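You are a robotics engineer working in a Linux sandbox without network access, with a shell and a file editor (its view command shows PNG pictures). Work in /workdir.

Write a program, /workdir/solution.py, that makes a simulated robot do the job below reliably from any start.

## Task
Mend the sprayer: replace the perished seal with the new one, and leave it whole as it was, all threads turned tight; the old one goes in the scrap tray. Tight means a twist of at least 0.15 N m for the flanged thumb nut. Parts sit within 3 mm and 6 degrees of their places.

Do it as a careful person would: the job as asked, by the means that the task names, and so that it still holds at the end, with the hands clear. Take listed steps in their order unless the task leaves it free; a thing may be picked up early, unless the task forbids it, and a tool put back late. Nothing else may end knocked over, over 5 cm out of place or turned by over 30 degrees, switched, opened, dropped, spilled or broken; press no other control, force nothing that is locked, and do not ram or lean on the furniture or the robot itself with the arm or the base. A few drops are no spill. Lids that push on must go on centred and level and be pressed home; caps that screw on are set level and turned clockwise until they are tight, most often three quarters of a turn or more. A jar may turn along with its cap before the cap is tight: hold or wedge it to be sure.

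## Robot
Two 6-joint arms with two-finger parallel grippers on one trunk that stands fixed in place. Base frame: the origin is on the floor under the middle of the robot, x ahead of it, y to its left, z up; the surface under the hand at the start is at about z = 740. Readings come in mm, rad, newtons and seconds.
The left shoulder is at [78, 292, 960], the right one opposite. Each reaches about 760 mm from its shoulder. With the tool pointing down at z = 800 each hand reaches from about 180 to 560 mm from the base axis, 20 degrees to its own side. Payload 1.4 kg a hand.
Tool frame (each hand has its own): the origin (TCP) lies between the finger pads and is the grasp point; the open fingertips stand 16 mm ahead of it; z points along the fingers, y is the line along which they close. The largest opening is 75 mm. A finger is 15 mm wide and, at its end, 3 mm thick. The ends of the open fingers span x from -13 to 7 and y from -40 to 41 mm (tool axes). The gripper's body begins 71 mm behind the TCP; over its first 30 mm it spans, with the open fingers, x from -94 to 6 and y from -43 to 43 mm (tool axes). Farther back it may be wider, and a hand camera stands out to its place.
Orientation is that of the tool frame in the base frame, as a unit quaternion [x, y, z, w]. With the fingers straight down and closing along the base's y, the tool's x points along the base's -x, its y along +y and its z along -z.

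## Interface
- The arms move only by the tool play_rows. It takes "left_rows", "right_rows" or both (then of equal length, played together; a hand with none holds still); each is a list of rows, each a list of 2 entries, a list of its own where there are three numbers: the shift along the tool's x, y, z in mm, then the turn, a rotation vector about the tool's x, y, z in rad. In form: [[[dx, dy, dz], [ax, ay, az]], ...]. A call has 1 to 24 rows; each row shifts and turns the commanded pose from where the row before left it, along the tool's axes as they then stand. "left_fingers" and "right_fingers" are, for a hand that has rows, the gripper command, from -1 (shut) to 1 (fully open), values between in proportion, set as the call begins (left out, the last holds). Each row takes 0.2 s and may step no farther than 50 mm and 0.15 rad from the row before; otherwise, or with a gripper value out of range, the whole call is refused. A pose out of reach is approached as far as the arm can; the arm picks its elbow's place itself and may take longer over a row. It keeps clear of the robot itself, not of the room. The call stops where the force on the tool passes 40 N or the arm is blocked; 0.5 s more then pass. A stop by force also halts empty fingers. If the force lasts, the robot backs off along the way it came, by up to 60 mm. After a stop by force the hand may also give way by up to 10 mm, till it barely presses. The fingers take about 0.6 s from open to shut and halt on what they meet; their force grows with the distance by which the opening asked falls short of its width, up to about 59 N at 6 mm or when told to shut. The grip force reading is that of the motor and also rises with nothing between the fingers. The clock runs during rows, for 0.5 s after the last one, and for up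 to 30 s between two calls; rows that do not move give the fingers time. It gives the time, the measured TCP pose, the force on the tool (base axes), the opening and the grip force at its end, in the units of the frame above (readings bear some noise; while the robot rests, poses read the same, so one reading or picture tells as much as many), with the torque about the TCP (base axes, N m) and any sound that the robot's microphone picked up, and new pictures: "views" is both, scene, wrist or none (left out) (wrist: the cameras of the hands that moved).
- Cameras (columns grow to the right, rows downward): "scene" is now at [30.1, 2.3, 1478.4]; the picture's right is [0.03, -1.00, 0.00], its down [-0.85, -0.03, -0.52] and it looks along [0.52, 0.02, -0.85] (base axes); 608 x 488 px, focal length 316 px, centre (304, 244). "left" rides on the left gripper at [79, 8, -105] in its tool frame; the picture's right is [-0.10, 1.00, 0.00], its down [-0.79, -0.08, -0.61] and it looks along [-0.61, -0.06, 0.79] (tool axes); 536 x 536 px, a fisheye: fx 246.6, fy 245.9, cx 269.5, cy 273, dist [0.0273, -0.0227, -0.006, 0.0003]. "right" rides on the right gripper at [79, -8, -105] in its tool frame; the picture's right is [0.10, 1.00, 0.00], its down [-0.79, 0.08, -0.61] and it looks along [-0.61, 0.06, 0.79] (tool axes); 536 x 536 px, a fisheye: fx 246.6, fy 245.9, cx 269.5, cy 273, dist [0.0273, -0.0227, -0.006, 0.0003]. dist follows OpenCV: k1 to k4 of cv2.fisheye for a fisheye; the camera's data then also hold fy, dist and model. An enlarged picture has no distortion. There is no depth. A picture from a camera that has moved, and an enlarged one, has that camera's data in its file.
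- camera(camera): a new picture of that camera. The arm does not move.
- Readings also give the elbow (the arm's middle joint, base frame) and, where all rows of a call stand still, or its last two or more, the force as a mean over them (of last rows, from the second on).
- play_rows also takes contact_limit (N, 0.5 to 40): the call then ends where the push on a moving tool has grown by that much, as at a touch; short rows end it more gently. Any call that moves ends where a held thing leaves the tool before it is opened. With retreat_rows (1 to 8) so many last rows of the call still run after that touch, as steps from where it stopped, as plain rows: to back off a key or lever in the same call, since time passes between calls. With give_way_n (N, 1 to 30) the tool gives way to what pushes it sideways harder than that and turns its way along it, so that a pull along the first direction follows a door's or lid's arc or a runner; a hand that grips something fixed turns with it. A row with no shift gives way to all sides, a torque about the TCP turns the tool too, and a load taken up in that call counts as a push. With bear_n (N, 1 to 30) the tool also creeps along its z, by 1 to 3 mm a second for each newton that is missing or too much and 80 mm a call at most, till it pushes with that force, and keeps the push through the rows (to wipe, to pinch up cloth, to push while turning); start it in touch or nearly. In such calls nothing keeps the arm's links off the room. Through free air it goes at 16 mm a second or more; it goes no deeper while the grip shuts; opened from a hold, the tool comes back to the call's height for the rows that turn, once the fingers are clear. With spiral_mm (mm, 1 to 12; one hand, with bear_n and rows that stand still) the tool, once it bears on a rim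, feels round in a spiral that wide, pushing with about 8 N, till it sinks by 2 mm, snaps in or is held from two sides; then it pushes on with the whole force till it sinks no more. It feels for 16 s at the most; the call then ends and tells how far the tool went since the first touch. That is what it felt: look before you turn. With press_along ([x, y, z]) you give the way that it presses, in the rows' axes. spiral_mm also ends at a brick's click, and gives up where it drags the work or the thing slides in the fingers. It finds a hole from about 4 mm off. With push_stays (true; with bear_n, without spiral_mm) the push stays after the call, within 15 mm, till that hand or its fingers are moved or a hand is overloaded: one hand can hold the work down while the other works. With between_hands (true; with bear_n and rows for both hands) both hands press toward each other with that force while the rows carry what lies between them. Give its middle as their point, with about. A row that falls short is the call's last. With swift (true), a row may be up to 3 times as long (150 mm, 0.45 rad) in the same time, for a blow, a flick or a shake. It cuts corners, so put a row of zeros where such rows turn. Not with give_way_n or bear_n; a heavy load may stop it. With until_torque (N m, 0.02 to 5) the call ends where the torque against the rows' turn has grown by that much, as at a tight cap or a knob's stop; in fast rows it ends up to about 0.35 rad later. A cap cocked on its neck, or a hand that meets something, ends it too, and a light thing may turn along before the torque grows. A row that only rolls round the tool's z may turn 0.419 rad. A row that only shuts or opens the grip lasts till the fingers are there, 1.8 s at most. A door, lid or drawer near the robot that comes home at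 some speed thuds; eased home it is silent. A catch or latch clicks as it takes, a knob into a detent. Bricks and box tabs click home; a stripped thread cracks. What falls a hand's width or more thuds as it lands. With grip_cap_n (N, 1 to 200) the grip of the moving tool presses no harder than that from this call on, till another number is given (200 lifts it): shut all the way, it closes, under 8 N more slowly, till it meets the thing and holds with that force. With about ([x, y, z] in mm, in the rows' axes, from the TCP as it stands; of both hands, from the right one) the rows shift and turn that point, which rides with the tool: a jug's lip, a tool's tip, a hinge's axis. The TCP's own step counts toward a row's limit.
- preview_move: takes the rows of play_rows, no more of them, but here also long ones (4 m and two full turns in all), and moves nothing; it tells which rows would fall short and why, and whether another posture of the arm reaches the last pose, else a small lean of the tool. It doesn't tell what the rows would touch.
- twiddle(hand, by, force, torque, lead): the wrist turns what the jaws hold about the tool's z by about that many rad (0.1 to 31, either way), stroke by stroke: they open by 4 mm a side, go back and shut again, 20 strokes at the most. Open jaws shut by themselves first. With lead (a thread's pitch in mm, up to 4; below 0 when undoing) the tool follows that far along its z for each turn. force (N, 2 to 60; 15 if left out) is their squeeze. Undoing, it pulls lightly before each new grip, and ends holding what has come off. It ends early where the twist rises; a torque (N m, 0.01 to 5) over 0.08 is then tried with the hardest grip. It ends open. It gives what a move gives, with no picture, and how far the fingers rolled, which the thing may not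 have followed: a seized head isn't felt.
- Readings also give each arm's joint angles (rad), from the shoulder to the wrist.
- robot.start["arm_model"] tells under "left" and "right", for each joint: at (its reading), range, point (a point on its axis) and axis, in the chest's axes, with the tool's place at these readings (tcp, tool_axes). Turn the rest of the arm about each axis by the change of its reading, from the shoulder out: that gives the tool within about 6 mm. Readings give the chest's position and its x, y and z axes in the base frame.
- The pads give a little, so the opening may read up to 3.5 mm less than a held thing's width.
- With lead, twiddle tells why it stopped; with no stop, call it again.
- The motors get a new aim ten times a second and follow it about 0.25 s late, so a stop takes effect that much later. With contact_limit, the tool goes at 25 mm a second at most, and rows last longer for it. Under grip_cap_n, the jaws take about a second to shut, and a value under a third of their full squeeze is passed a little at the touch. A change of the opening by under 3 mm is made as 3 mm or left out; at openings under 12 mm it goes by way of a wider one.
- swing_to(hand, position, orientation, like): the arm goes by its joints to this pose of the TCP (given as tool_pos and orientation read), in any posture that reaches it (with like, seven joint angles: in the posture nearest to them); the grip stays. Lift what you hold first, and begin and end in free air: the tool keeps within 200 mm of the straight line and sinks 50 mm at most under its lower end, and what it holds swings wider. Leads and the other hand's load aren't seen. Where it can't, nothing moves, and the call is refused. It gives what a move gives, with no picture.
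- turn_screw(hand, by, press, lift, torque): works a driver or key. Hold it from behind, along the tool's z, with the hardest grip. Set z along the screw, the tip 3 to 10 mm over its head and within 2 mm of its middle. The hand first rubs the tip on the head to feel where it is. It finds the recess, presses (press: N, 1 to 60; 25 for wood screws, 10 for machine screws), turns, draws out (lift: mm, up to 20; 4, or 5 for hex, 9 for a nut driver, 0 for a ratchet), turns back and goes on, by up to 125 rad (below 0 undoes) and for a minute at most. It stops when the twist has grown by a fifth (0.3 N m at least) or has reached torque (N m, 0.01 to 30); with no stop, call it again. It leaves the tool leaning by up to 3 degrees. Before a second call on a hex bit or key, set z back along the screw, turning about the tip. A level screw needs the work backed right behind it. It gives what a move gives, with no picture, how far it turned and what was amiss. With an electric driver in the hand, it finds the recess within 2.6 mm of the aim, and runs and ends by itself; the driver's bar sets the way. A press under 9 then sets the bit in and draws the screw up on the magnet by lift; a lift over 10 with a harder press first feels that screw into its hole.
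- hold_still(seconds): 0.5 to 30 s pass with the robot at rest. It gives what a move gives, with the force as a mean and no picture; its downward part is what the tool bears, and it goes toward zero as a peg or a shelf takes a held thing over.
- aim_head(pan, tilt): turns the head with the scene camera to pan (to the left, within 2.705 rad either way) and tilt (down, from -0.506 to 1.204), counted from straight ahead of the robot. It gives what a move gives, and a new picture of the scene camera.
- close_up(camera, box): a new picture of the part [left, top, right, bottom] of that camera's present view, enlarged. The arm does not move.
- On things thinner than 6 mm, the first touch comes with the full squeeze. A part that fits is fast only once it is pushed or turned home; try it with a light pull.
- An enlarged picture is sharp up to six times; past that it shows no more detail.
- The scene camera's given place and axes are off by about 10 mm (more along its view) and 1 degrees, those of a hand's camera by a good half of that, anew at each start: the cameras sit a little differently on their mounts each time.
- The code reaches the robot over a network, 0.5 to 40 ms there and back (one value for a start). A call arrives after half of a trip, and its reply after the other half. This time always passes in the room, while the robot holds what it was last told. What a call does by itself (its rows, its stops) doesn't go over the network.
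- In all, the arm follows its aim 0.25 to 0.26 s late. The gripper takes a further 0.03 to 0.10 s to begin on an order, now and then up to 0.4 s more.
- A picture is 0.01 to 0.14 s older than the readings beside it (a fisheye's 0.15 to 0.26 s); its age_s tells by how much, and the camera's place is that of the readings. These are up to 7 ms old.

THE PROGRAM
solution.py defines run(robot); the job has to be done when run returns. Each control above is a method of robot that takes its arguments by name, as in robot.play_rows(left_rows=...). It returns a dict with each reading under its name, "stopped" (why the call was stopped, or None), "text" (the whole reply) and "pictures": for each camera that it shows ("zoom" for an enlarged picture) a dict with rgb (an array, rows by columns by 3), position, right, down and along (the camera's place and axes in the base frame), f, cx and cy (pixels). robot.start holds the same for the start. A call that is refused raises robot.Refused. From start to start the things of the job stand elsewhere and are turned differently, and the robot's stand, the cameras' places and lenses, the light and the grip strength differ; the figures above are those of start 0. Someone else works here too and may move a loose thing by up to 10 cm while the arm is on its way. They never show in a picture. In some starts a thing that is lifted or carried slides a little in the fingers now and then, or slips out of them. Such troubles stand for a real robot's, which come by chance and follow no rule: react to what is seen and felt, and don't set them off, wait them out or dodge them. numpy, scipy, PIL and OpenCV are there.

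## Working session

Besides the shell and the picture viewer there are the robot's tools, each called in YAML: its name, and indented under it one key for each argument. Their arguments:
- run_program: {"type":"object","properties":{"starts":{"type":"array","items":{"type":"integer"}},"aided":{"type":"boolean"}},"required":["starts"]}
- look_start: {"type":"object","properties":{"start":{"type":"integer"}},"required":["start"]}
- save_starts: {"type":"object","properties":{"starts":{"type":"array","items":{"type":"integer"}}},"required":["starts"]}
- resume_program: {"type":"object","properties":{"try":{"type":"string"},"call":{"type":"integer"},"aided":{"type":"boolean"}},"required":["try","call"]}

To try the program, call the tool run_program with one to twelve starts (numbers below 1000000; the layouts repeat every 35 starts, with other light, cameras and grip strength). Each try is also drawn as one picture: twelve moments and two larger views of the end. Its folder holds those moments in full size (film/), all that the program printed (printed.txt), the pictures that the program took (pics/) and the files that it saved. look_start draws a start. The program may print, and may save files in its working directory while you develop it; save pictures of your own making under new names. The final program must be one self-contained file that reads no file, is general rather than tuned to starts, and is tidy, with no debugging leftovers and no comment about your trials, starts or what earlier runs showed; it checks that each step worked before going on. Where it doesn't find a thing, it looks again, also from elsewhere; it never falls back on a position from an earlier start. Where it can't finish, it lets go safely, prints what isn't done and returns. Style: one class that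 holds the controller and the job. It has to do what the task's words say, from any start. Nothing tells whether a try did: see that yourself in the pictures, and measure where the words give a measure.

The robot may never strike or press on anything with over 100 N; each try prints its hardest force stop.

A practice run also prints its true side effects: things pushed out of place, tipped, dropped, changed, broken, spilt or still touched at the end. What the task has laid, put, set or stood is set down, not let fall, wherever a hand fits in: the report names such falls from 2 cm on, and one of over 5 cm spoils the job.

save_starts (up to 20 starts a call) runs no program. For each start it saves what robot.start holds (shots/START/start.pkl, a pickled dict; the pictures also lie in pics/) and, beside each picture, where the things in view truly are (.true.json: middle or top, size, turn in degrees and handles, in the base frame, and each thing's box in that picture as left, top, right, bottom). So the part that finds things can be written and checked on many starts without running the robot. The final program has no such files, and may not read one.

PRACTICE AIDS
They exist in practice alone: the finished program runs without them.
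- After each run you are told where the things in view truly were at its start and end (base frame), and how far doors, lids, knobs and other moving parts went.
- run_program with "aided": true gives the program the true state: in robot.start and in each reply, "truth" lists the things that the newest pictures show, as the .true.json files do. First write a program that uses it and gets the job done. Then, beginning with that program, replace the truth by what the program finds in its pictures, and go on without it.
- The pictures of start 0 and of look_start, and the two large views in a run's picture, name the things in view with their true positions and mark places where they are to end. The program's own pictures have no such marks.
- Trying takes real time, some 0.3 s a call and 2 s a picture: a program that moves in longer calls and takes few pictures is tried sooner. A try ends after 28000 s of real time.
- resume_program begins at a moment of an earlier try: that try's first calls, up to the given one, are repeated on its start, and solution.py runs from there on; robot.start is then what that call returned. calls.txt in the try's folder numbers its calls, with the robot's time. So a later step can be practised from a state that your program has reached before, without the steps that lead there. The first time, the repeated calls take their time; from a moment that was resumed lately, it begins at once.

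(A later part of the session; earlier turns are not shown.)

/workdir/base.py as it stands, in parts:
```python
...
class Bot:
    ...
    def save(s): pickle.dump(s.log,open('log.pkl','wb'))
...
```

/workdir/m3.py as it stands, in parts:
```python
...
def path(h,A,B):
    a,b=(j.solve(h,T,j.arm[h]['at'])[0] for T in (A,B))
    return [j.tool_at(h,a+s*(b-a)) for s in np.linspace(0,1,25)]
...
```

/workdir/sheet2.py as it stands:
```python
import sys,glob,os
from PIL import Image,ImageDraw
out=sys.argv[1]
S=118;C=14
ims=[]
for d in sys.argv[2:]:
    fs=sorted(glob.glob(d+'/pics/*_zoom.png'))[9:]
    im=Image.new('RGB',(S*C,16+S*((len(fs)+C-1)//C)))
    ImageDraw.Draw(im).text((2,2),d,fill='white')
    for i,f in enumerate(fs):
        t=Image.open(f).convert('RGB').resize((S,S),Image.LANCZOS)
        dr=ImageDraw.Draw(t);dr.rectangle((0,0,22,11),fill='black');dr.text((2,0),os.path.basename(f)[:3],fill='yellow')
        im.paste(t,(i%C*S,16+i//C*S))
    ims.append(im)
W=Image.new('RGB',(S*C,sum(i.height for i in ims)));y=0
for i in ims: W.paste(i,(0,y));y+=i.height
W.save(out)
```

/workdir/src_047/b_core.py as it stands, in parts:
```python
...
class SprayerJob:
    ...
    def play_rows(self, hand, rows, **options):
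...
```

```bash
cd /workdir && ls runs/048_start46212/pics | grep png | tr '\n' ' '; python3 - <<'E'
import glob,os
from PIL import Image,ImageDraw
fs=sorted(glob.glob('runs/048_start46212/pics/*_zoom.png'))[10:22]
S=380;C=4
im=Image.new('RGB',(S*C,S*((len(fs)+C-1)//C)))
for i,f in enumerate(fs):
    t=Image.open(f).convert('RGB').resize((S,S),Image.LANCZOS)
    dr=ImageDraw.Draw(t);dr.rectangle((0,0,26,12),fill='black');dr.text((2,0),os.path.basename(f)[:3],fill='yellow')
    im.paste(t,(i%C*S,i//C*S))
im.save('/tmp/a.png')
E
sed -n 150,245p runs/048_start46212/calls.txt | tr '\n' ';'; cat off.py; cat src/dev.py; cat e25.py; cat e15.py; cat b.sh
```

```text
000_left.png 000_right.png 000_scene.png 006_scene.png 007_zoom.png 008_scene.png 009_zoom.png 010_scene.png 011_zoom.png 012_scene.png 019_left.png 020_zoom.png 021_left.png 022_zoom.png 026_left.png 027_zoom.png 030_left.png 031_zoom.png 036_left.png 037_zoom.png 040_left.png 041_zoom.png 044_left.png 045_zoom.png 136_left.png 137_zoom.png 139_left.png 151_left.png 152_zoom.png 157_left.png 158_zoom.png 169_left.png 170_zoom.png 171_left.png 190_left.png 191_zoom.png 192_left.png 196_scene.png 197_zoom.png 198_zoom.png 201_left.png 204_left.png 207_left.png 210_left.png 214_left.png 217_left.png 220_left.png 223_left.png 226_left.png 231_left.png 234_left.png 237_left.png 243_right.png 244_zoom.png 245_right.png 246_zoom.png 250_right.png 251_zoom.png 254_right.png 255_zoom.png 259_right.png 262_right.png 265_right.png 270_left.png 273_left.png 276_left.png 150 277.9 s preview_move;151 278.0 s preview_move;152 278.0 s preview_move;153 278.1 s preview_move;154 280.1 s play_rows;155 281.0 s play_rows;156 282.3 s play_rows;157 282.4 s preview_move;158 284.8 s play_rows;159 284.8 s camera;160 284.8 s close_up;161 299.3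 s camera;162 299.8 s preview_move;163 304.9 s play_rows;164 305.0 s camera;165 305.0 s close_up;166 305.6 s close_up;167 305.9 s preview_move;168 311.0 s play_rows;169 311.1 s camera;170 311.5 s preview_move;171 313.8 s play_rows;172 313.8 s camera;173 314.2 s preview_move;174 317.8 s play_rows;175 317.8 s camera;176 317.9 s preview_move;177 320.9 s play_rows;178 320.9 s camera;179 321.0 s preview_move;180 324.3 s play_rows;181 324.4 s camera;182 324.4 s preview_move;183 327.2 s play_rows;184 327.2 s camera;185 327.4 s preview_move;186 331.7 s play_rows;187 331.7 s camera;188 331.9 s preview_move;189 334.2 s play_rows;190 334.2 s camera;191 334.4 s preview_move;192 337.1 s play_rows;193 337.2 s camera;194 337.2 s preview_move;195 342.6 s play_rows;196 343.7 s play_rows;197 343.8 s camera;198 343.9 s preview_move;199 346.2 s play_rows;200 346.2 s camera;201 346.3 s preview_move;202 348.9 s play_rows;203 348.9 s camera;204 349.1 s preview_move;205 351.7 s play_rows;206 352.6 s play_rows;207 352.7 s preview_move;208 357.6 s play_rows;209 357.6 s camera;210 357.7 s close_up;211 358.0 s camera;212 358.1 s close_up;213 373.3 s preview_move;214 375.2 s play_rows;215 375.3 s camera;216 375.3 s close_up;217 389.4 s preview_move;218 391.8 s play_rows;219 391.8 s camera;220 391.8 s close_up;221 408.6 s preview_move;222 413.3 s play_rows;223 413.4 s camera;224 413.6 s preview_move;225 415.9 s play_rows;226 415.9 s camera;227 416.1 s preview_move;228 418.9 s play_rows;229 418.9 s camera;230 419.0 s preview_move;231 421.3 s play_rows;232 421.4 s preview_move;233 423.9 s play_rows;234 423.9 s camera;235 424.0 s preview_move;236 426.3 s play_rows;237 426.4 s camera;238 426.8 s preview_move;239 429.5 s play_rows;240 429.5 s camera;241 430.5 s play_rows;242 430.6 s preview_move;243 433.5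 s play_rows;244 434.4 s play_rows;245 435.2 s play_rows;import glob,pickle,json,numpy as np,cv2,sys
from PIL import Image
src=''.join(open('/workdir/'+f).read() for f in ['src/a_head.py','src/a_parts.py','src/b_core.py']+sorted(glob.glob('src/c_*.py',root_dir='/workdir'))+['src/dev.py'])
_n=__name__; __name__='offline'; exec(compile(src,'sol','exec')); __name__=_n
from vis import tile
class Fake:
    def __init__(s,n): s.start=pickle.load(open(f'/workdir/shots/{n}/start.pkl','rb'))
def job(n=0): return SprayerJob(Fake(n))
def kept(fn):
    d=pickle.load(open(fn,'rb'))
    for k,v in d.items():
        for x in (v if isinstance(v,list) else [v]):
            if isinstance(x,dict) and 'image' in x: x['image']=x['image'].astype(np.float32); x.setdefault('solids',[])
    return d
def draw(j,v,items,k=1,reach=0.8,crop=None):
    im=cv2.resize(np.clip(v['image'],0,255).astype(np.uint8),None,fx=k,fy=k,interpolation=cv2.INTER_CUBIC)
    for shape,pose in items:
        m=j.match(v,shape,pose,reach)
        if m is None: continue
        for uv,o,tr,sp in zip(j.project(v,m[0]),m[2],m[3],m[4]):
            cv2.circle(im,(int(uv[0]*k),int(uv[1]*k)),1,(0,255,0) if abs(o)<2*sp and tr>.2 else (255,0,255),-1)
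    return im if crop is None else im[crop[1]*k:crop[3]*k,crop[0]*k:crop[2]*k]

import pickle, time, sys, traceback, os
np.set_printoptions(precision=2, suppress=True, linewidth=200)
LOG = open('dbg.txt', 'w') if __name__ != 'offline' else sys.stdout
def P(*a): print(*a, file=LOG, flush=True)
class Dev(SprayerJob):
    n = 0
    def call(self, name, **kw):
        r = super().call(name, **kw); self.n += 1
        if r.get('stopped'): P('  STOPPED', self.n, name, r['stopped'])
        if 'out of reach' in r['text'] and name != 'preview_move': P('  SHORT', self.n, [l for l in r['text'].split('\n') if 'out of reach' in l])
        if name == 'preview_move' and "robot's body" not in r['text'] and 'every row' not in r['text']: P('  PREVIEW', self.n, 'active', self.active, len(list(kw.values())[0]), r['text'])
        extra = [l for l in r['text'].split('\n') if 'sound' in l or 'microphone' in l or 'heard' in l]
        if extra: P('  SOUND', self.n, extra)
        if r.get('truth'): self.truth = {t['name']: t for t in r['truth'] if 'centre' in t} | {k: v for k, v in getattr(self, 'truth', {}).items() if k not in [t['name'] for t in r['truth']]}
        return r
    def st(self, h, tag=''):
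        T = self.tool(h)
        P(f'[{self.n} t{self.now["time_s"]}]', tag, h[0], T[:3, 3], 'lag', np.round((self.aim[h] - self.joints(h)) * 1e3), 'F', self.now[h + '_force'], 'T', self.now[h + '_ft_torque'], 'w', self.now[h + '_grip_width'], self.now[h + '_grasp_force'])
    def keep(self, tag, **kw):
        def slim(v):
            if isinstance(v, dict) and 'image' in v: return {k: (x.astype(np.float16) if k == 'image' else x) for k, x in v.items() if not callable(x)}
            if isinstance(v, list): return [slim(x) for x in v]
            return v
        os.makedirs('k', exist_ok=True)
        pickle.dump({k: slim(v) for k, v in kw.items()} | dict(stack=list(self.stack), tag=tag), open(f'k/{self.n:04d}_{tag}.pkl', 'wb'))
    def state(self, fn='state.pkl'):
        pickle.dump({k: v for k, v in self.__dict__.items() if k not in ('robot', 'now')}, open(fn, 'wb')); P('state', fn, 'at call', self.n)
    def load(self, fn):
        self.__dict__.update(pickle.load(open(fn, 'rb')))
        old = getattr(self, 'parts', PARTS)
        self.parts = {n: UPTURNED[n] if n in UPTURNED and old[n]['grip'][1] == UPTURNED[n]['grip'][1] else PARTS[n] for n in PARTS}
def resume(robot, fn):
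    j = Dev.__new__(Dev); j.load(fn); j.robot = robot; j.now = robot.start; return j
NM={'nut':'flanged thumb nut','ring':'bumper ring','face':'spray face','strainer':'gauze strainer','old seal':'perished seal','new seal':'new seal','tray':'scrap tray'}
def _tr(self,name):
    T=getattr(self,'truth',{})
    if NM[name] not in T or 'spray valve stand' not in T: return ''
    t=T[NM[name]]; s=T['spray valve stand']['centre']
    return f"true {[t['centre'][0]-s[0],t['centre'][1]-s[1]-21,t['centre'][2]-740-PARTS[name]['height']/2]} tilt {t['tilt']} yaw {t['yaw']}"
Dev.tr=_tr
def _observe(self,hand,at,radius=48):
    vs=SprayerJob.observe(self,hand,at,radius)
    self.keep('obs',views=vs,tool=self.tool(hand),truth=dict(getattr(self,'truth',{})),held=self.held[hand],hand=hand,lying=dict(self.lying)); return vs
Dev.observe=_observe
def _fit(self,*a,**k):
    r=SprayerJob.fit(self,*a,**k); self.shares=getattr(self,'shares',[])[-30:]+[r[1]]; return r
Dev.fit=_fit
def _fp(self,view,name,guesses,*a,**k):
    self.shares=[0]; T=SprayerJob.fit_part(self,view,name,guesses,*a,**k)
    P(f'   [{self.n}] fit',name+('' if self.parts[name] is PARTS[name] else ' UP'),'q%.2f'%max(self.shares),None if T is None else (T[:3,3],np.degrees(T[:2,2])),'guess',guesses[0][:3,3],self.tr(name)); return T
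Dev.fit_part=_fp
def _ss(self,hand,views):
    self.shares=[0]; a=self.tool(hand); ok=SprayerJob.sight_stand(self,hand,views)
    P(f'   [{self.n}] stand',hand[0],ok,'n%d'%(len(self.shares)-1),'q%.2f'%max(self.shares),self.gap(self.tool(hand),a)*[1,1,1,57,57,57],'trim',self.trim[hand][:3,3]); return ok
Dev.sight_stand=_ss
def _fg(self,hand,opening,force=None):
    w=SprayerJob.fingers(self,hand,opening,force)
    if force or 50<opening<57: self.st(hand,f'fingers {opening} {force}')
    return w
Dev.fingers=_fg

def _wrap(nm, show=True, save=False):
    f=getattr(SprayerJob,nm)
    def g(self,*a,**k):
        brief=[x if isinstance(x,str) else np.round(x,2).tolist() if isinstance(x,float) or (isinstance(x,np.ndarray) and x.ndim==1) else '.' for x in a]
        if save: self.state(f'st{self.n:04d}_{nm}.pkl')
        t=time.process_time(); n=self.n; r=f(self,*a,**k)
        rr=np.round(r[:3,3],1).tolist() if isinstance(r,np.ndarray) and r.ndim==2 else round(float(r),1) if isinstance(r,float) else r
        P(f'[{n}-{self.n} t{self.now["time_s"]}] {nm}',*brief,'->',rr)
        return r
    setattr(Dev,nm,g)
for _nm in ('search','spot','lower','set_down','thread_on','seated','comes_away','take_lying','sight_on_stem','find_stand','find_fingers','calibrate','lift_off','take_offered','bend'):
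    _wrap(_nm)
for _nm in ('remove','mount_part','scrap','screw_on','turn_over'): _wrap(_nm,save=True)
for _nm in ('locate','fetch','put_on','tighten','prepare','let_go'): _wrap(_nm)
_wrap('unscrew',save=True)
def _ch(self,target=None):
    SprayerJob.choose_hand(self,target); P('choose',self.hand,self.lean,np.round(self.stroke,2),round(self.facing,2),'stem',self.inverse(self.room)[:3,3])
Dev.choose_hand=_ch
def _tw(self):
    t=SprayerJob.twist(self); P('     twist',t,'at %.2f'%self.bearing(self.hand,self.tool(self.hand)),'w',self.now[self.hand+'_grip_width']); return t
Dev.twist=_tw
def _lg(self):
    P(traceback.format_exc()); SprayerJob.let_go(self)
Dev.let_go=_lg
def _loc(self,name,at):
    self.st(self.active,'LOCATE '+name); self.look('scene'); P('   ',self.tr(name)); SprayerJob.locate(self,name,at); P('   located',name in self.stack,self.lying.get(name,np.eye(4))[:3,3],self.tr(name))
Dev.locate=_loc
def _sw(self,z,heading,rise=0.,rate=.14,free=True,**o):
    r=SprayerJob.swing(self,z,heading,rise,rate,free,**o)
    if not free: self.st(self.hand,f'swing z{z:.1f} to {heading:.2f} at {self.bearing(self.hand,self.tool(self.hand)):.2f} {r}')
    return r
Dev.swing=_sw

def _tv(self,hand,goal):
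    P('   travel',hand,goal[:3,3],'head %.2f'%self.bearing(hand,goal),'lean %.2f'%np.arccos(-goal[2,2]),'from',self.tool(hand)[:3,3])
    try: return SprayerJob.travel(self,hand,goal)
    except Unfinished: P(traceback.format_exc()); raise
Dev.travel=_tv
def run(robot):
    j=resume(robot,'/workdir/runs/041_start1054/st0385_mount_part.pkl'); j.n=402
    for h in HANDS: j.aim[h]=j.joints(h)
    j.lying['ring']=j.pose(at=(-100,-160,0))
    try:
        j.persist(j.mount_part,'ring')
    except Exception:
        P(traceback.format_exc())
    j.state()
def run(robot):
    j=Dev(robot); P('wall',time.strftime('%X'))
    try:
        j.mend()
    except Exception:
        P(traceback.format_exc()); print('EXC',traceback.format_exc()[-300:])
    j.state(); P('wall',time.strftime('%X'),'cpu',time.process_time())
#!/bin/bash
cd /workdir; cat src/a_head.py src/a_parts.py src/b_core.py $(ls src/c_*.py 2>/dev/null) src/dev.py $1 > solution.py; python3 -m py_compile solution.py
```

View /tmp/a.png

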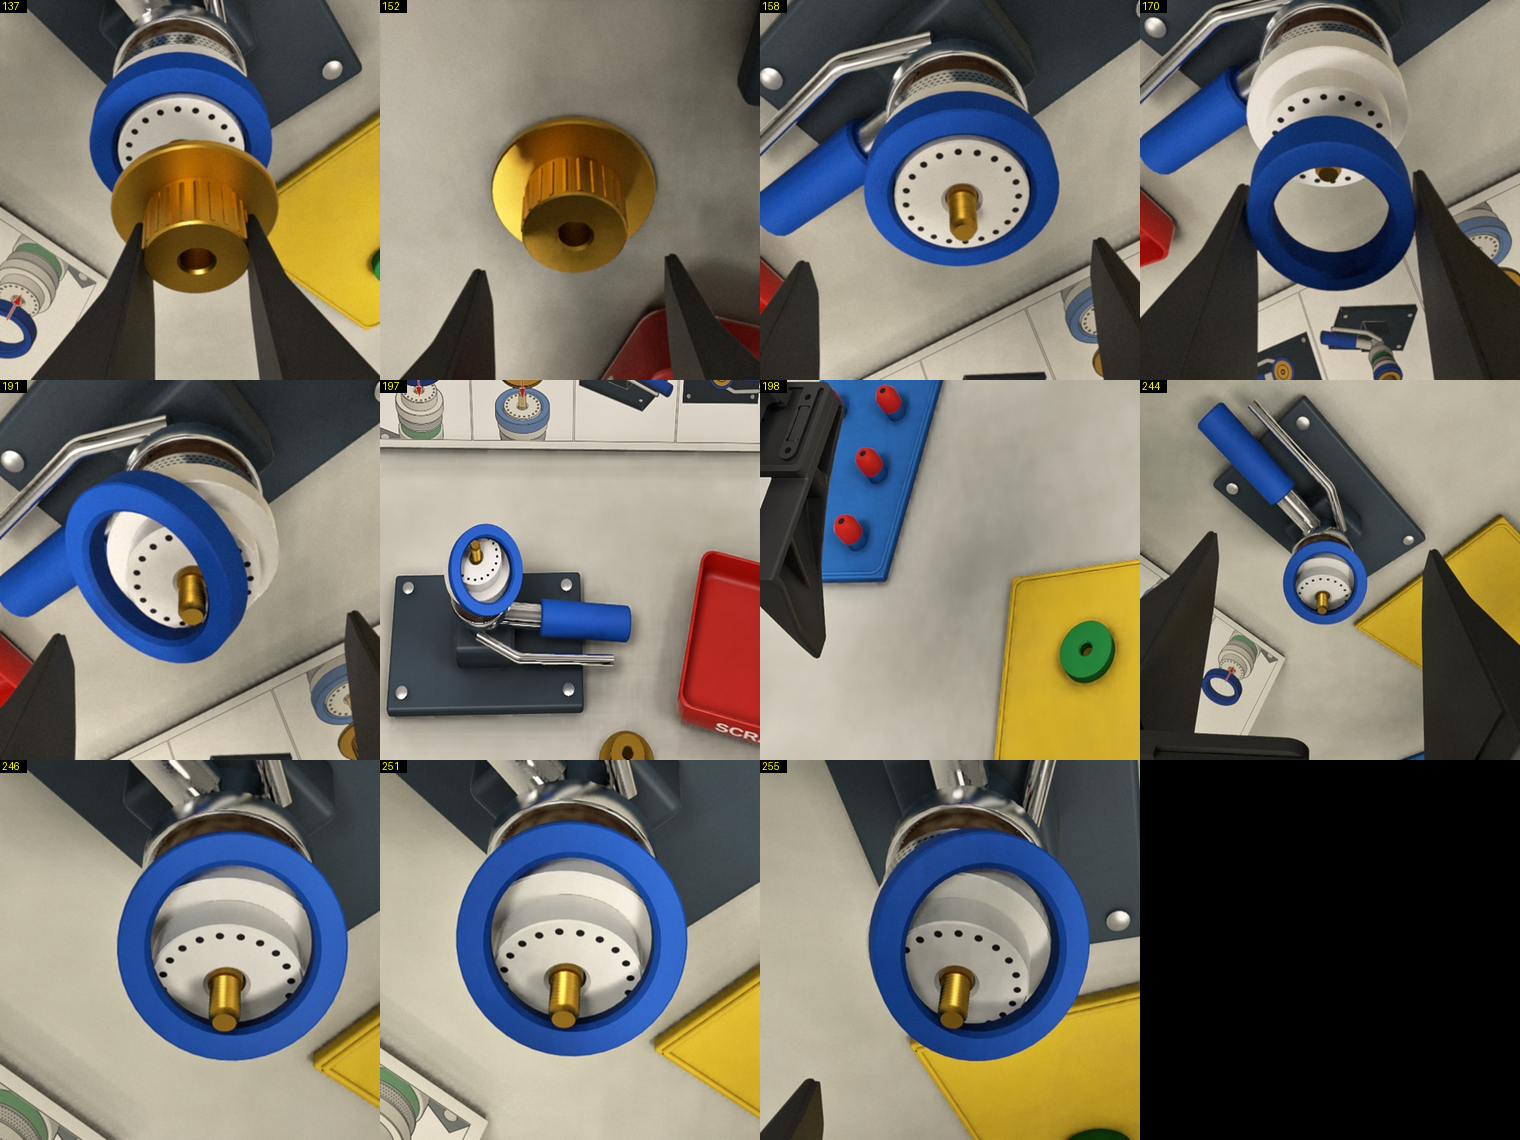

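```bash
cd /workdir && r=runs/048_start; python3 sheet2.py /tmp/a.png ${r}42702 ${r}43406; python3 sheet2.py /tmp/b.png ${r}44107 ${r}49021; python3 sheet2.py /tmp/c.png ${r}44808 ${r}48320; sed -n 128,160p runs/048_start46212/calls.txt | tr '\n' ';'; cat e23.py; echo; cat e22.py
```

```text
128 264.0 s close_up;129 267.3 s play_rows;130 268.0 s play_rows;131 269.8 s play_rows;132 270.5 s play_rows;133 271.2 s play_rows;134 272.0 s play_rows;135 272.7 s play_rows;136 275.0 s play_rows;137 276.6 s play_rows;138 276.6 s camera;139 276.6 s close_up;140 277.3 s camera;141 277.5 s preview_move;142 277.5 s preview_move;143 277.6 s preview_move;144 277.6 s preview_move;145 277.7 s preview_move;146 277.7 s preview_move;147 277.8 s preview_move;148 277.8 s preview_move;149 277.9 s preview_move;150 277.9 s preview_move;151 278.0 s preview_move;152 278.0 s preview_move;153 278.1 s preview_move;154 280.1 s play_rows;155 281.0 s play_rows;156 282.3 s play_rows;157 282.4 s preview_move;158 284.8 s play_rows;159 284.8 s camera;160 284.8 s close_up;def run(robot):
    j=resume(robot,'/workdir/runs/034_start119/st0459_drop.pkl'); j.n+=3; j.aim[j.active]=j.joints(j.active); first=[1]
    def step(name):
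        if first: first.pop(); raise Dropped
        return j.mount_part(name)
    try:
        j.persist(step,j.held[j.active][0])
    except Exception:
        P(traceback.format_exc())
    j.state()

def _pr(self,hand,rows,**o):
    if self.held[hand] and len(rows)>7 and self.drops<3 and any(f.name=='travel' for f in traceback.extract_stack()) and not any(f.name=='let_go' for f in traceback.extract_stack()) and self.rng.random()<0.3:
        self.drops+=1; k=int(self.rng.integers(1,min(len(rows)-3,23))); name=self.held[hand][0]
        self.state(f'st{self.n:04d}_drop.pkl')
        self.call('play_rows',**{hand+'_rows':rows[:k]}); P('FORCED DROP',name,'at',self.held_at(hand),'call',self.n)
        self.call('play_rows',**{hand+'_rows':rows[k:k+3],hand+'_fingers':min(1,(self.parts[name]['grip'][1]+10)/37.5-1)})
        self.call('play_rows',**{hand+'_rows':[STILL]*4,hand+'_fingers':-1}); self.aim[hand]=self.joints(hand)
        raise Dropped
    return SprayerJob.play_rows(self,hand,rows,**o)
Dev.play_rows=_pr
def run(robot):
    j=Dev(robot); P('wall',time.strftime('%X')); j.drops=0
    j.rng=np.random.default_rng(int(robot.start['pictures']['scene']['rgb'].sum()))
    try:
        j.mend()
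    except Exception:
        P(traceback.format_exc()); print('EXC',traceback.format_exc()[-300:])
    j.look('scene')
    for name in NM: P('END',name,j.tr(name))
    j.state(); P('wall',time.strftime('%X'),'cpu',time.process_time())
```

View /tmp/a.png

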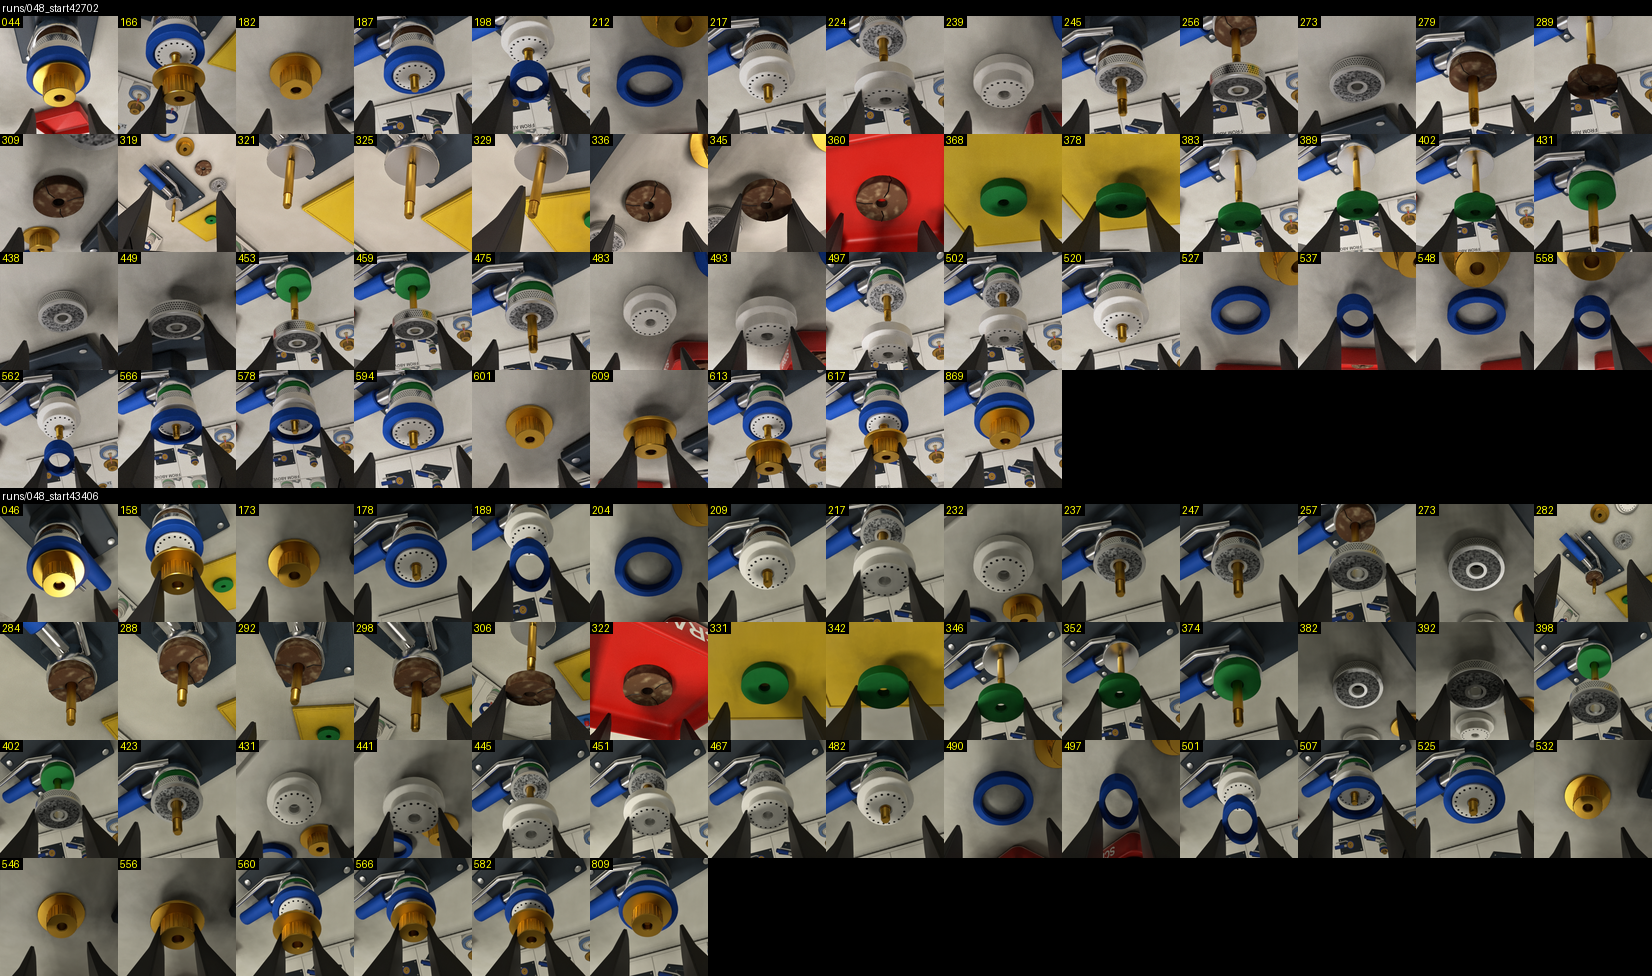

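View /tmp/b.png

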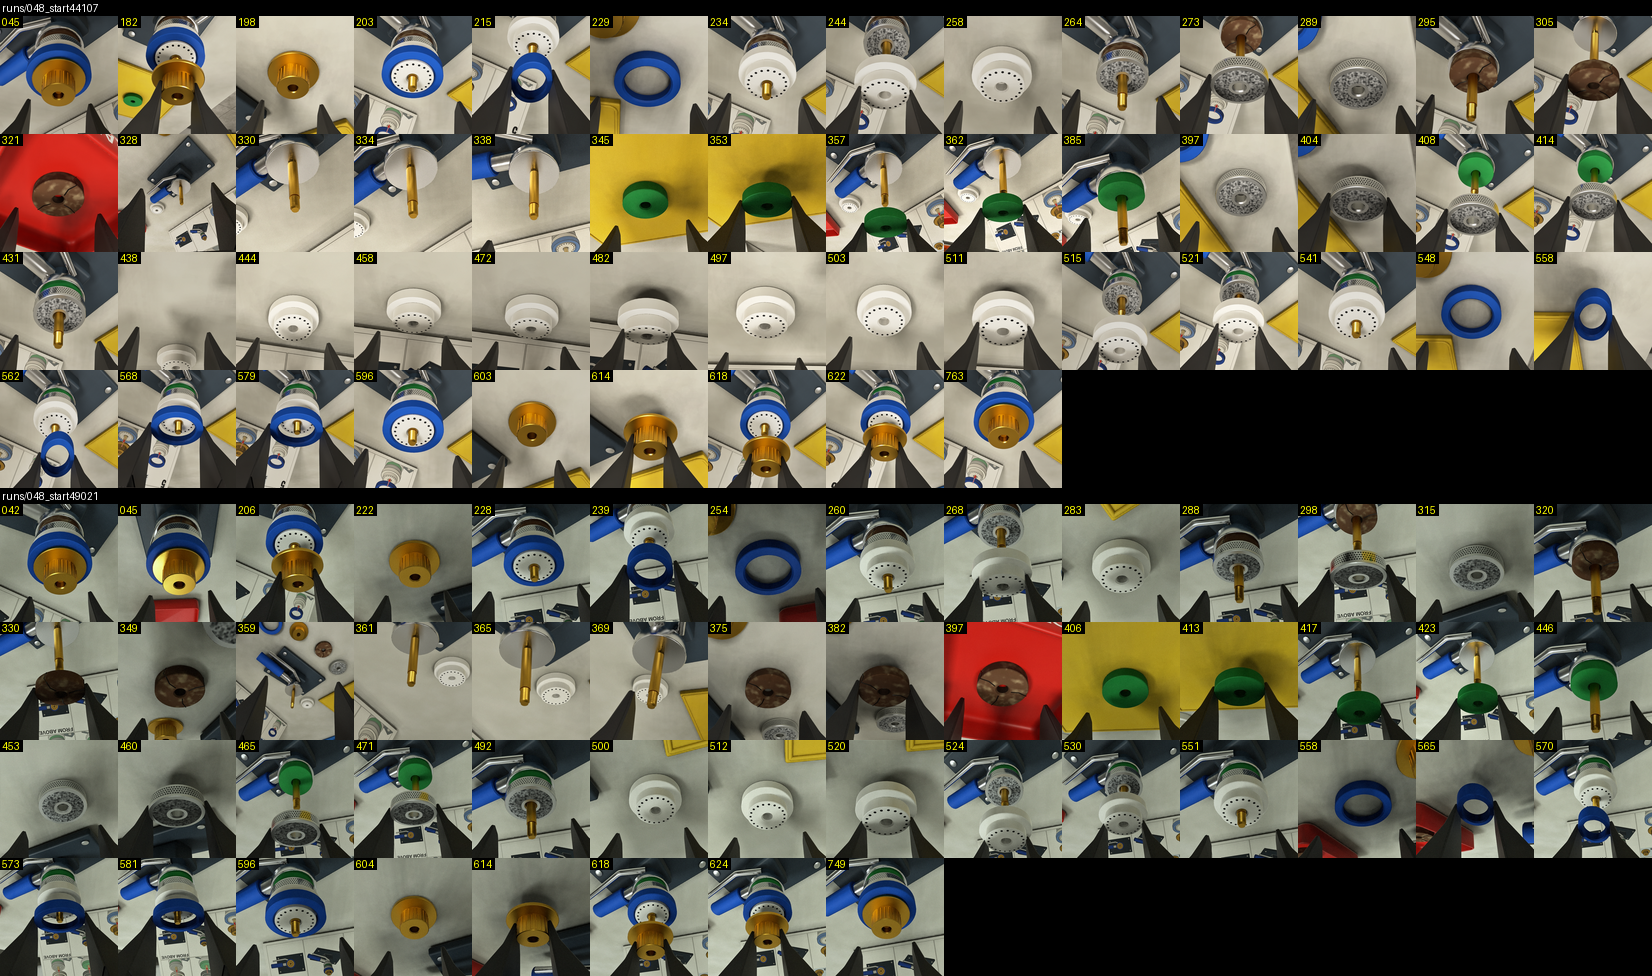

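View /tmp/c.png

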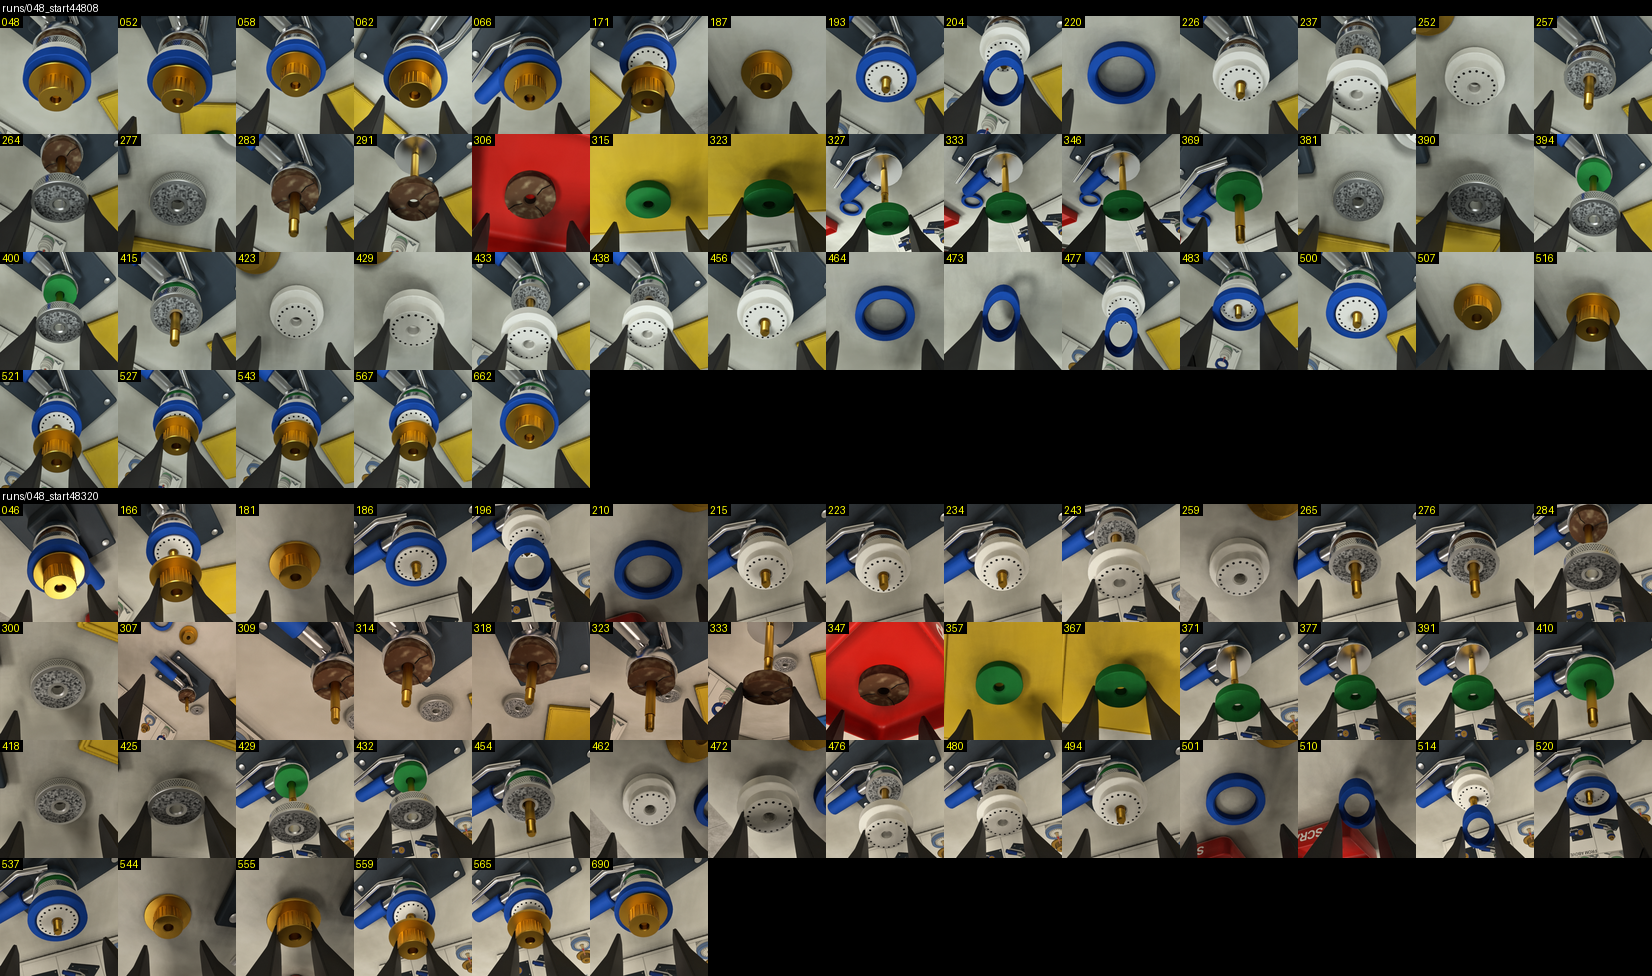

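```bash
cd /workdir && cat > solution.py <<'E'
STILL=[[0,0,0],[0,0,0]]
def run(robot):
    print([k for k in robot.start if k not in('text',)])
    r=robot.start
    print(r['time_s'],r['left_grip_width'],r['left_grasp_force'],r['left_tool_pos'])
    for i in range(7):
        robot.close_up(camera='left',box=[170,130,370,330])
        r=robot.play_rows(left_rows=[STILL])
        print(r['time_s'],r['left_grip_width'],r['left_grasp_force'],r['left_tool_pos'],r['stopped'])
E
```

```text
(no output)
```

resume_program:
  try: "048_start46212"
  call: 137

```text
start 46212: the program ran to its end; ended at 282 s after 14 calls; force stops 0; side effects: sh bumper is still touched; picture: runs/049_start46212/film.png
truly, at the start (base frame, mm): new seal middle [402.0, 313.0, 753.0], turned 33.0 degrees; gauze strainer middle [415.0, 61.0, 838.0], turned -90.0 degrees; spray face middle [415.0, 61.0, 854.0], turned -90.0 degrees; bumper ring middle [415.0, 61.0, 859.0], turned -90.0 degrees; flanged thumb nut middle [415.0, 61.0, 874.0], turned -90.0 degrees; perished seal middle [415.0, 61.0, 827.0], turned -90.0 degrees; scrap tray top [399.0, -181.0, 744.0], turned 75.0 degrees; scrap tray middle [399.0, -181.0, 755.0], turned -105.0 degrees; yellow spares board middle [381.0, 286.0, 744.0], turned -83.0 degrees; spray valve stand middle [415.0, 40.0, 809.0], turned -90.0 degrees; green water glass middle [452.0, -634.0, 784.0], turned 90.0 degrees; red coffee beaker middle [550.0, -634.0, 782.0], turned 90.0 degrees; leaflet middle [686.0, -24.0, 873.0], turned -92.0 degrees; red coffee beaker middle [452.0, -714.0, 782.0], turned 90.0 degrees; amber water glass middle [648.0, -634.0, 781.0], turned 90.0 degrees; wash jet middle [502.0, 550.0, 763.0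], turned 90.0 degrees
truly, at the end (base frame, mm): new seal middle [402.0, 313.0, 753.0], turned 33.0 degrees; gauze strainer middle [415.0, 61.0, 838.0], turned -90.0 degrees; spray face middle [415.0, 62.0, 854.0], turned -90.0 degrees; bumper ring middle [414.0, 63.0, 897.0], turned -91.0 degrees; flanged thumb nut middle [324.0, -59.0, 750.0], turned -122.0 degrees; perished seal middle [415.0, 61.0, 827.0], turned -90.0 degrees; scrap tray top [399.0, -181.0, 744.0], turned 75.0 degrees; spray valve stand middle [415.0, 40.0, 809.0], turned -90.0 degrees; yellow spares board middle [381.0, 286.0, 744.0], turned -83.0 degrees; leaflet middle [686.0, -24.0, 873.0], turned -92.0 degrees; scrap tray middle [399.0, -181.0, 755.0], turned -105.0 degrees; green water glass middle [452.0, -634.0, 784.0], turned 90.0 degrees; red coffee beaker middle [452.0, -714.0, 782.0], turned 90.0 degrees; red coffee beaker middle [550.0, -634.0, 782.0], turned 90.0 degrees
['stopped', 'time_s', 'left_tool_pos', 'left_orientation', 'left_force', 'left_ft_torque', 'left_grip_width', 'left_grasp_force', 'left_joint angles', 'left_elbow', 'right_tool_pos', 'right_orientation', 'right_force', 'right_ft_torque', 'right_grip_width', 'right_grasp_force', 'right_joint angles', 'right_elbow', "left joints allow a turn about the tool's z of", 'chest position', 'chest axes', 'head pan, tilt', 'pictures', 'arm_model']
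276.6 41.4 0.1 [414.2, 57.7, 906.6]
277.4 32.2 16.6 [414.9, 57.9, 908.3] None
278.1 31.0 22.1 [414.6, 57.8, 908.1] None
278.9 30.8 21.0 [414.5, 57.4, 908.3] None
279.6 30.8 21.2 [414.5, 57.4, 908.3] None
280.4 30.8 20.8 [414.5, 57.4, 908.3] None
281.2 30.8 21.2 [414.5, 57.4, 908.3] None
281.9 30.8 20.3 [414.5, 57.4, 908.3] None
```

```bash
cd /workdir && cat > solution.py <<'E'
def run(robot):
    r=robot.start
    print(r['time_s'],r['left_grip_width'],r['left_grasp_force'],r['left_tool_pos'],r['left_orientation'],r['stopped'])
    r=robot.camera(camera='scene')
    print([t for t in r['truth'] if 'bumper' in t['name']])
E
python3 - <<'E'
import glob,os
from PIL import Image,ImageDraw
fs=sorted(glob.glob('runs/049_start46212/pics/*_zoom.png'))[:3]+['runs/048_start46212/pics/171_left.png']
S=380;C=4
im=Image.new('RGB',(S*C,S*((len(fs)+C-1)//C)))
for i,f in enumerate(fs):
    t=Image.open(f).convert('RGB')
    if 'left' in f: t=t.crop((170,130,370,330))
    t=t.resize((S,S),Image.LANCZOS)
    dr=ImageDraw.Draw(t);dr.rectangle((0,0,26,12),fill='black');dr.text((2,0),os.path.basename(f)[:3],fill='yellow')
    im.paste(t,(i%C*S,i//C*S))
im.save('/tmp/a.png')
E
```

```text
(no output)
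```

resume_program:
  try: "048_start46212"
  call: 154
  aided: true

```text
start 46212: the program ran to its end; ended at 280 s after 1 calls; force stops 0; side effects: none; picture: runs/050_start46212/film.png
truly, at the start (base frame, mm): new seal middle [402.0, 313.0, 753.0], turned 33.0 degrees; gauze strainer middle [415.0, 61.0, 838.0], turned -90.0 degrees; spray face middle [415.0, 61.0, 854.0], turned -90.0 degrees; bumper ring middle [415.0, 61.0, 859.0], turned -90.0 degrees; flanged thumb nut middle [415.0, 61.0, 874.0], turned -90.0 degrees; perished seal middle [415.0, 61.0, 827.0], turned -90.0 degrees; scrap tray top [399.0, -181.0, 744.0], turned 75.0 degrees; scrap tray middle [399.0, -181.0, 755.0], turned -105.0 degrees; yellow spares board middle [381.0, 286.0, 744.0], turned -83.0 degrees; spray valve stand middle [415.0, 40.0, 809.0], turned -90.0 degrees; green water glass middle [452.0, -634.0, 784.0], turned 90.0 degrees; red coffee beaker middle [550.0, -634.0, 782.0], turned 90.0 degrees; leaflet middle [686.0, -24.0, 873.0], turned -92.0 degrees; red coffee beaker middle [452.0, -714.0, 782.0], turned 90.0 degrees; amber water glass middle [648.0, -634.0, 781.0], turned 90.0 degrees; wash jet middle [502.0, 550.0, 763.0], turned 90.0 degrees
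truly, at the end (base frame, mm): new seal middle [402.0, 313.0, 753.0], turned 33.0 degrees; gauze strainer middle [415.0, 61.0, 838.0], turned -90.0 degrees; spray face middle [415.0, 62.0, 854.0], turned -90.0 degrees; bumper ring middle [406.0, 54.0, 863.0], turned -89.0 degrees; flanged thumb nut middle [324.0, -59.0, 750.0], turned -122.0 degrees; perished seal middle [415.0, 61.0, 827.0], turned -90.0 degrees; scrap tray top [399.0, -181.0, 744.0], turned 75.0 degrees; spray valve stand middle [415.0, 40.0, 809.0], turned -90.0 degrees; scrap tray middle [399.0, -181.0, 755.0], turned -105.0 degrees; yellow spares board middle [381.0, 286.0, 744.0], turned -83.0 degrees; leaflet middle [686.0, -24.0, 873.0], turned -92.0 degrees; green water glass middle [452.0, -634.0, 784.0], turned 90.0 degrees; red coffee beaker middle [452.0, -714.0, 782.0], turned 90.0 degrees; red coffee beaker middle [550.0, -634.0, 782.0], turned 90.0 degrees
280.1 31.2 0.1 [387.3, 27.0, 924.5] [0.407, 0.907, -0.032, 0.104] stopped in row 8 (left hand): the held thing left the tool; the commanded pose is now the measured one
[{'name': 'bumper ring', 'centre': [406.0, 54.0, 863.0], 'size': [58.0, 58.0, 10.0], 'yaw': -89.0, 'tilt': 32, 'foot_top_z': [837.0, 889.0]}]
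```

View /tmp/a.png

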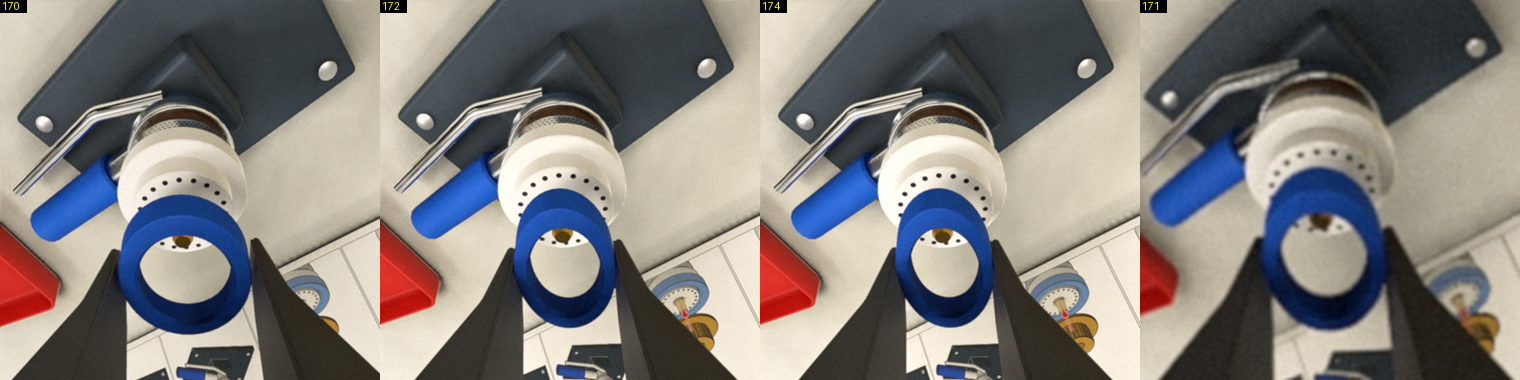

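```bash
cd /workdir && grep -n -A8 "FORCED DROP" runs/034_start123/dbg.txt | cut -c1-220 | tail -22; ls runs/034_start123/*drop*; grep -n -A6 "FORCED DROP" runs/034_start122/dbg.txt | cut -c1-200 | tail -8; grep -n "def sight_on_stem" -B4 -A58 src/c_3steps.py | head -5; grep -n '"ring"\|"nut"' src/a_*.py
```

```text
56:FORCED DROP nut at [ -1.24   0.67 153.16] call 132
57-[135 t264.4] LOCATE nut l [ -6.26   0.67 184.77] lag [-0.  1. -0.  0. -0.  1.] F [0.1, -0.2, -0.1] T [0.0, -0.01, -0.02] w 45.6 0.0
58-    true [-11.0, 6.0, 134.0] tilt 32 yaw -82.0
59-   [139] fit nut q0.36 None guess [  0.   0. 124.] true [-11.0, 6.0, 134.0] tilt 32 yaw -82.0
60-   [139] stand l False n25 q0.63 [0. 0. 0. 0. 0. 0.] trim [ 2.27  0.82 -0.32]
61-[136-139 t265.6] sight_on_stem nut -> None
62-[140-140 t265.6] spot . nut [-3.94, -1.53, 4.0] . -> None
63-[144-144 t287.9] spot . nut [60.0, 80.0, 4.0] . . -> None
64-[145-145 t287.9] spot . nut [-100.0, 80.0, 4.0] . . -> None
runs/034_start123/st0131_drop.pkl
68:FORCED DROP ring at [-117.66 -239.2   114.4 ] call 164
69-  SOUND 165 ['heard: thud']
70-[168 t311.1] LOCATE ring l [-119.22 -234.61  161.26] lag [ -5. -23. -12.   6.   0.  -2.] F [-0.5, -1.1, -0.4] T [0.0, 0.0, 0.01] w 74.8 0.0
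71-    true [-105.0, -246.0, 23.0] tilt 90 yaw -33.0
72-[170-170 t311.1] spot . ring [-117.27, -239.32, 4.0] . -> None
73-[175-175 t317.6] spot . ring [60.0, -80.0, 4.0] . . -> None
74-[176-176 t317.6] spot . ring [60.0, 400.0, 4.0] . . -> None
283-
284-    def over_stem(self, z, heading=None):
285-        return self.pinch(z * UP, self.facing if heading is None else heading, self.lean)
286-
287:    def sight_on_stem(self, name):
src/a_head.py:25:ABOVE_SEAL = ("strainer", "face", "ring", "nut")
src/a_parts.py:33:    "ring": dict(
src/a_parts.py:37:    "nut": dict(
src/a_parts.py:48:    "nut": dict(
src/a_parts.py:49:        PARTS["nut"], grip=(12, 47, 25), least=43.5,
```

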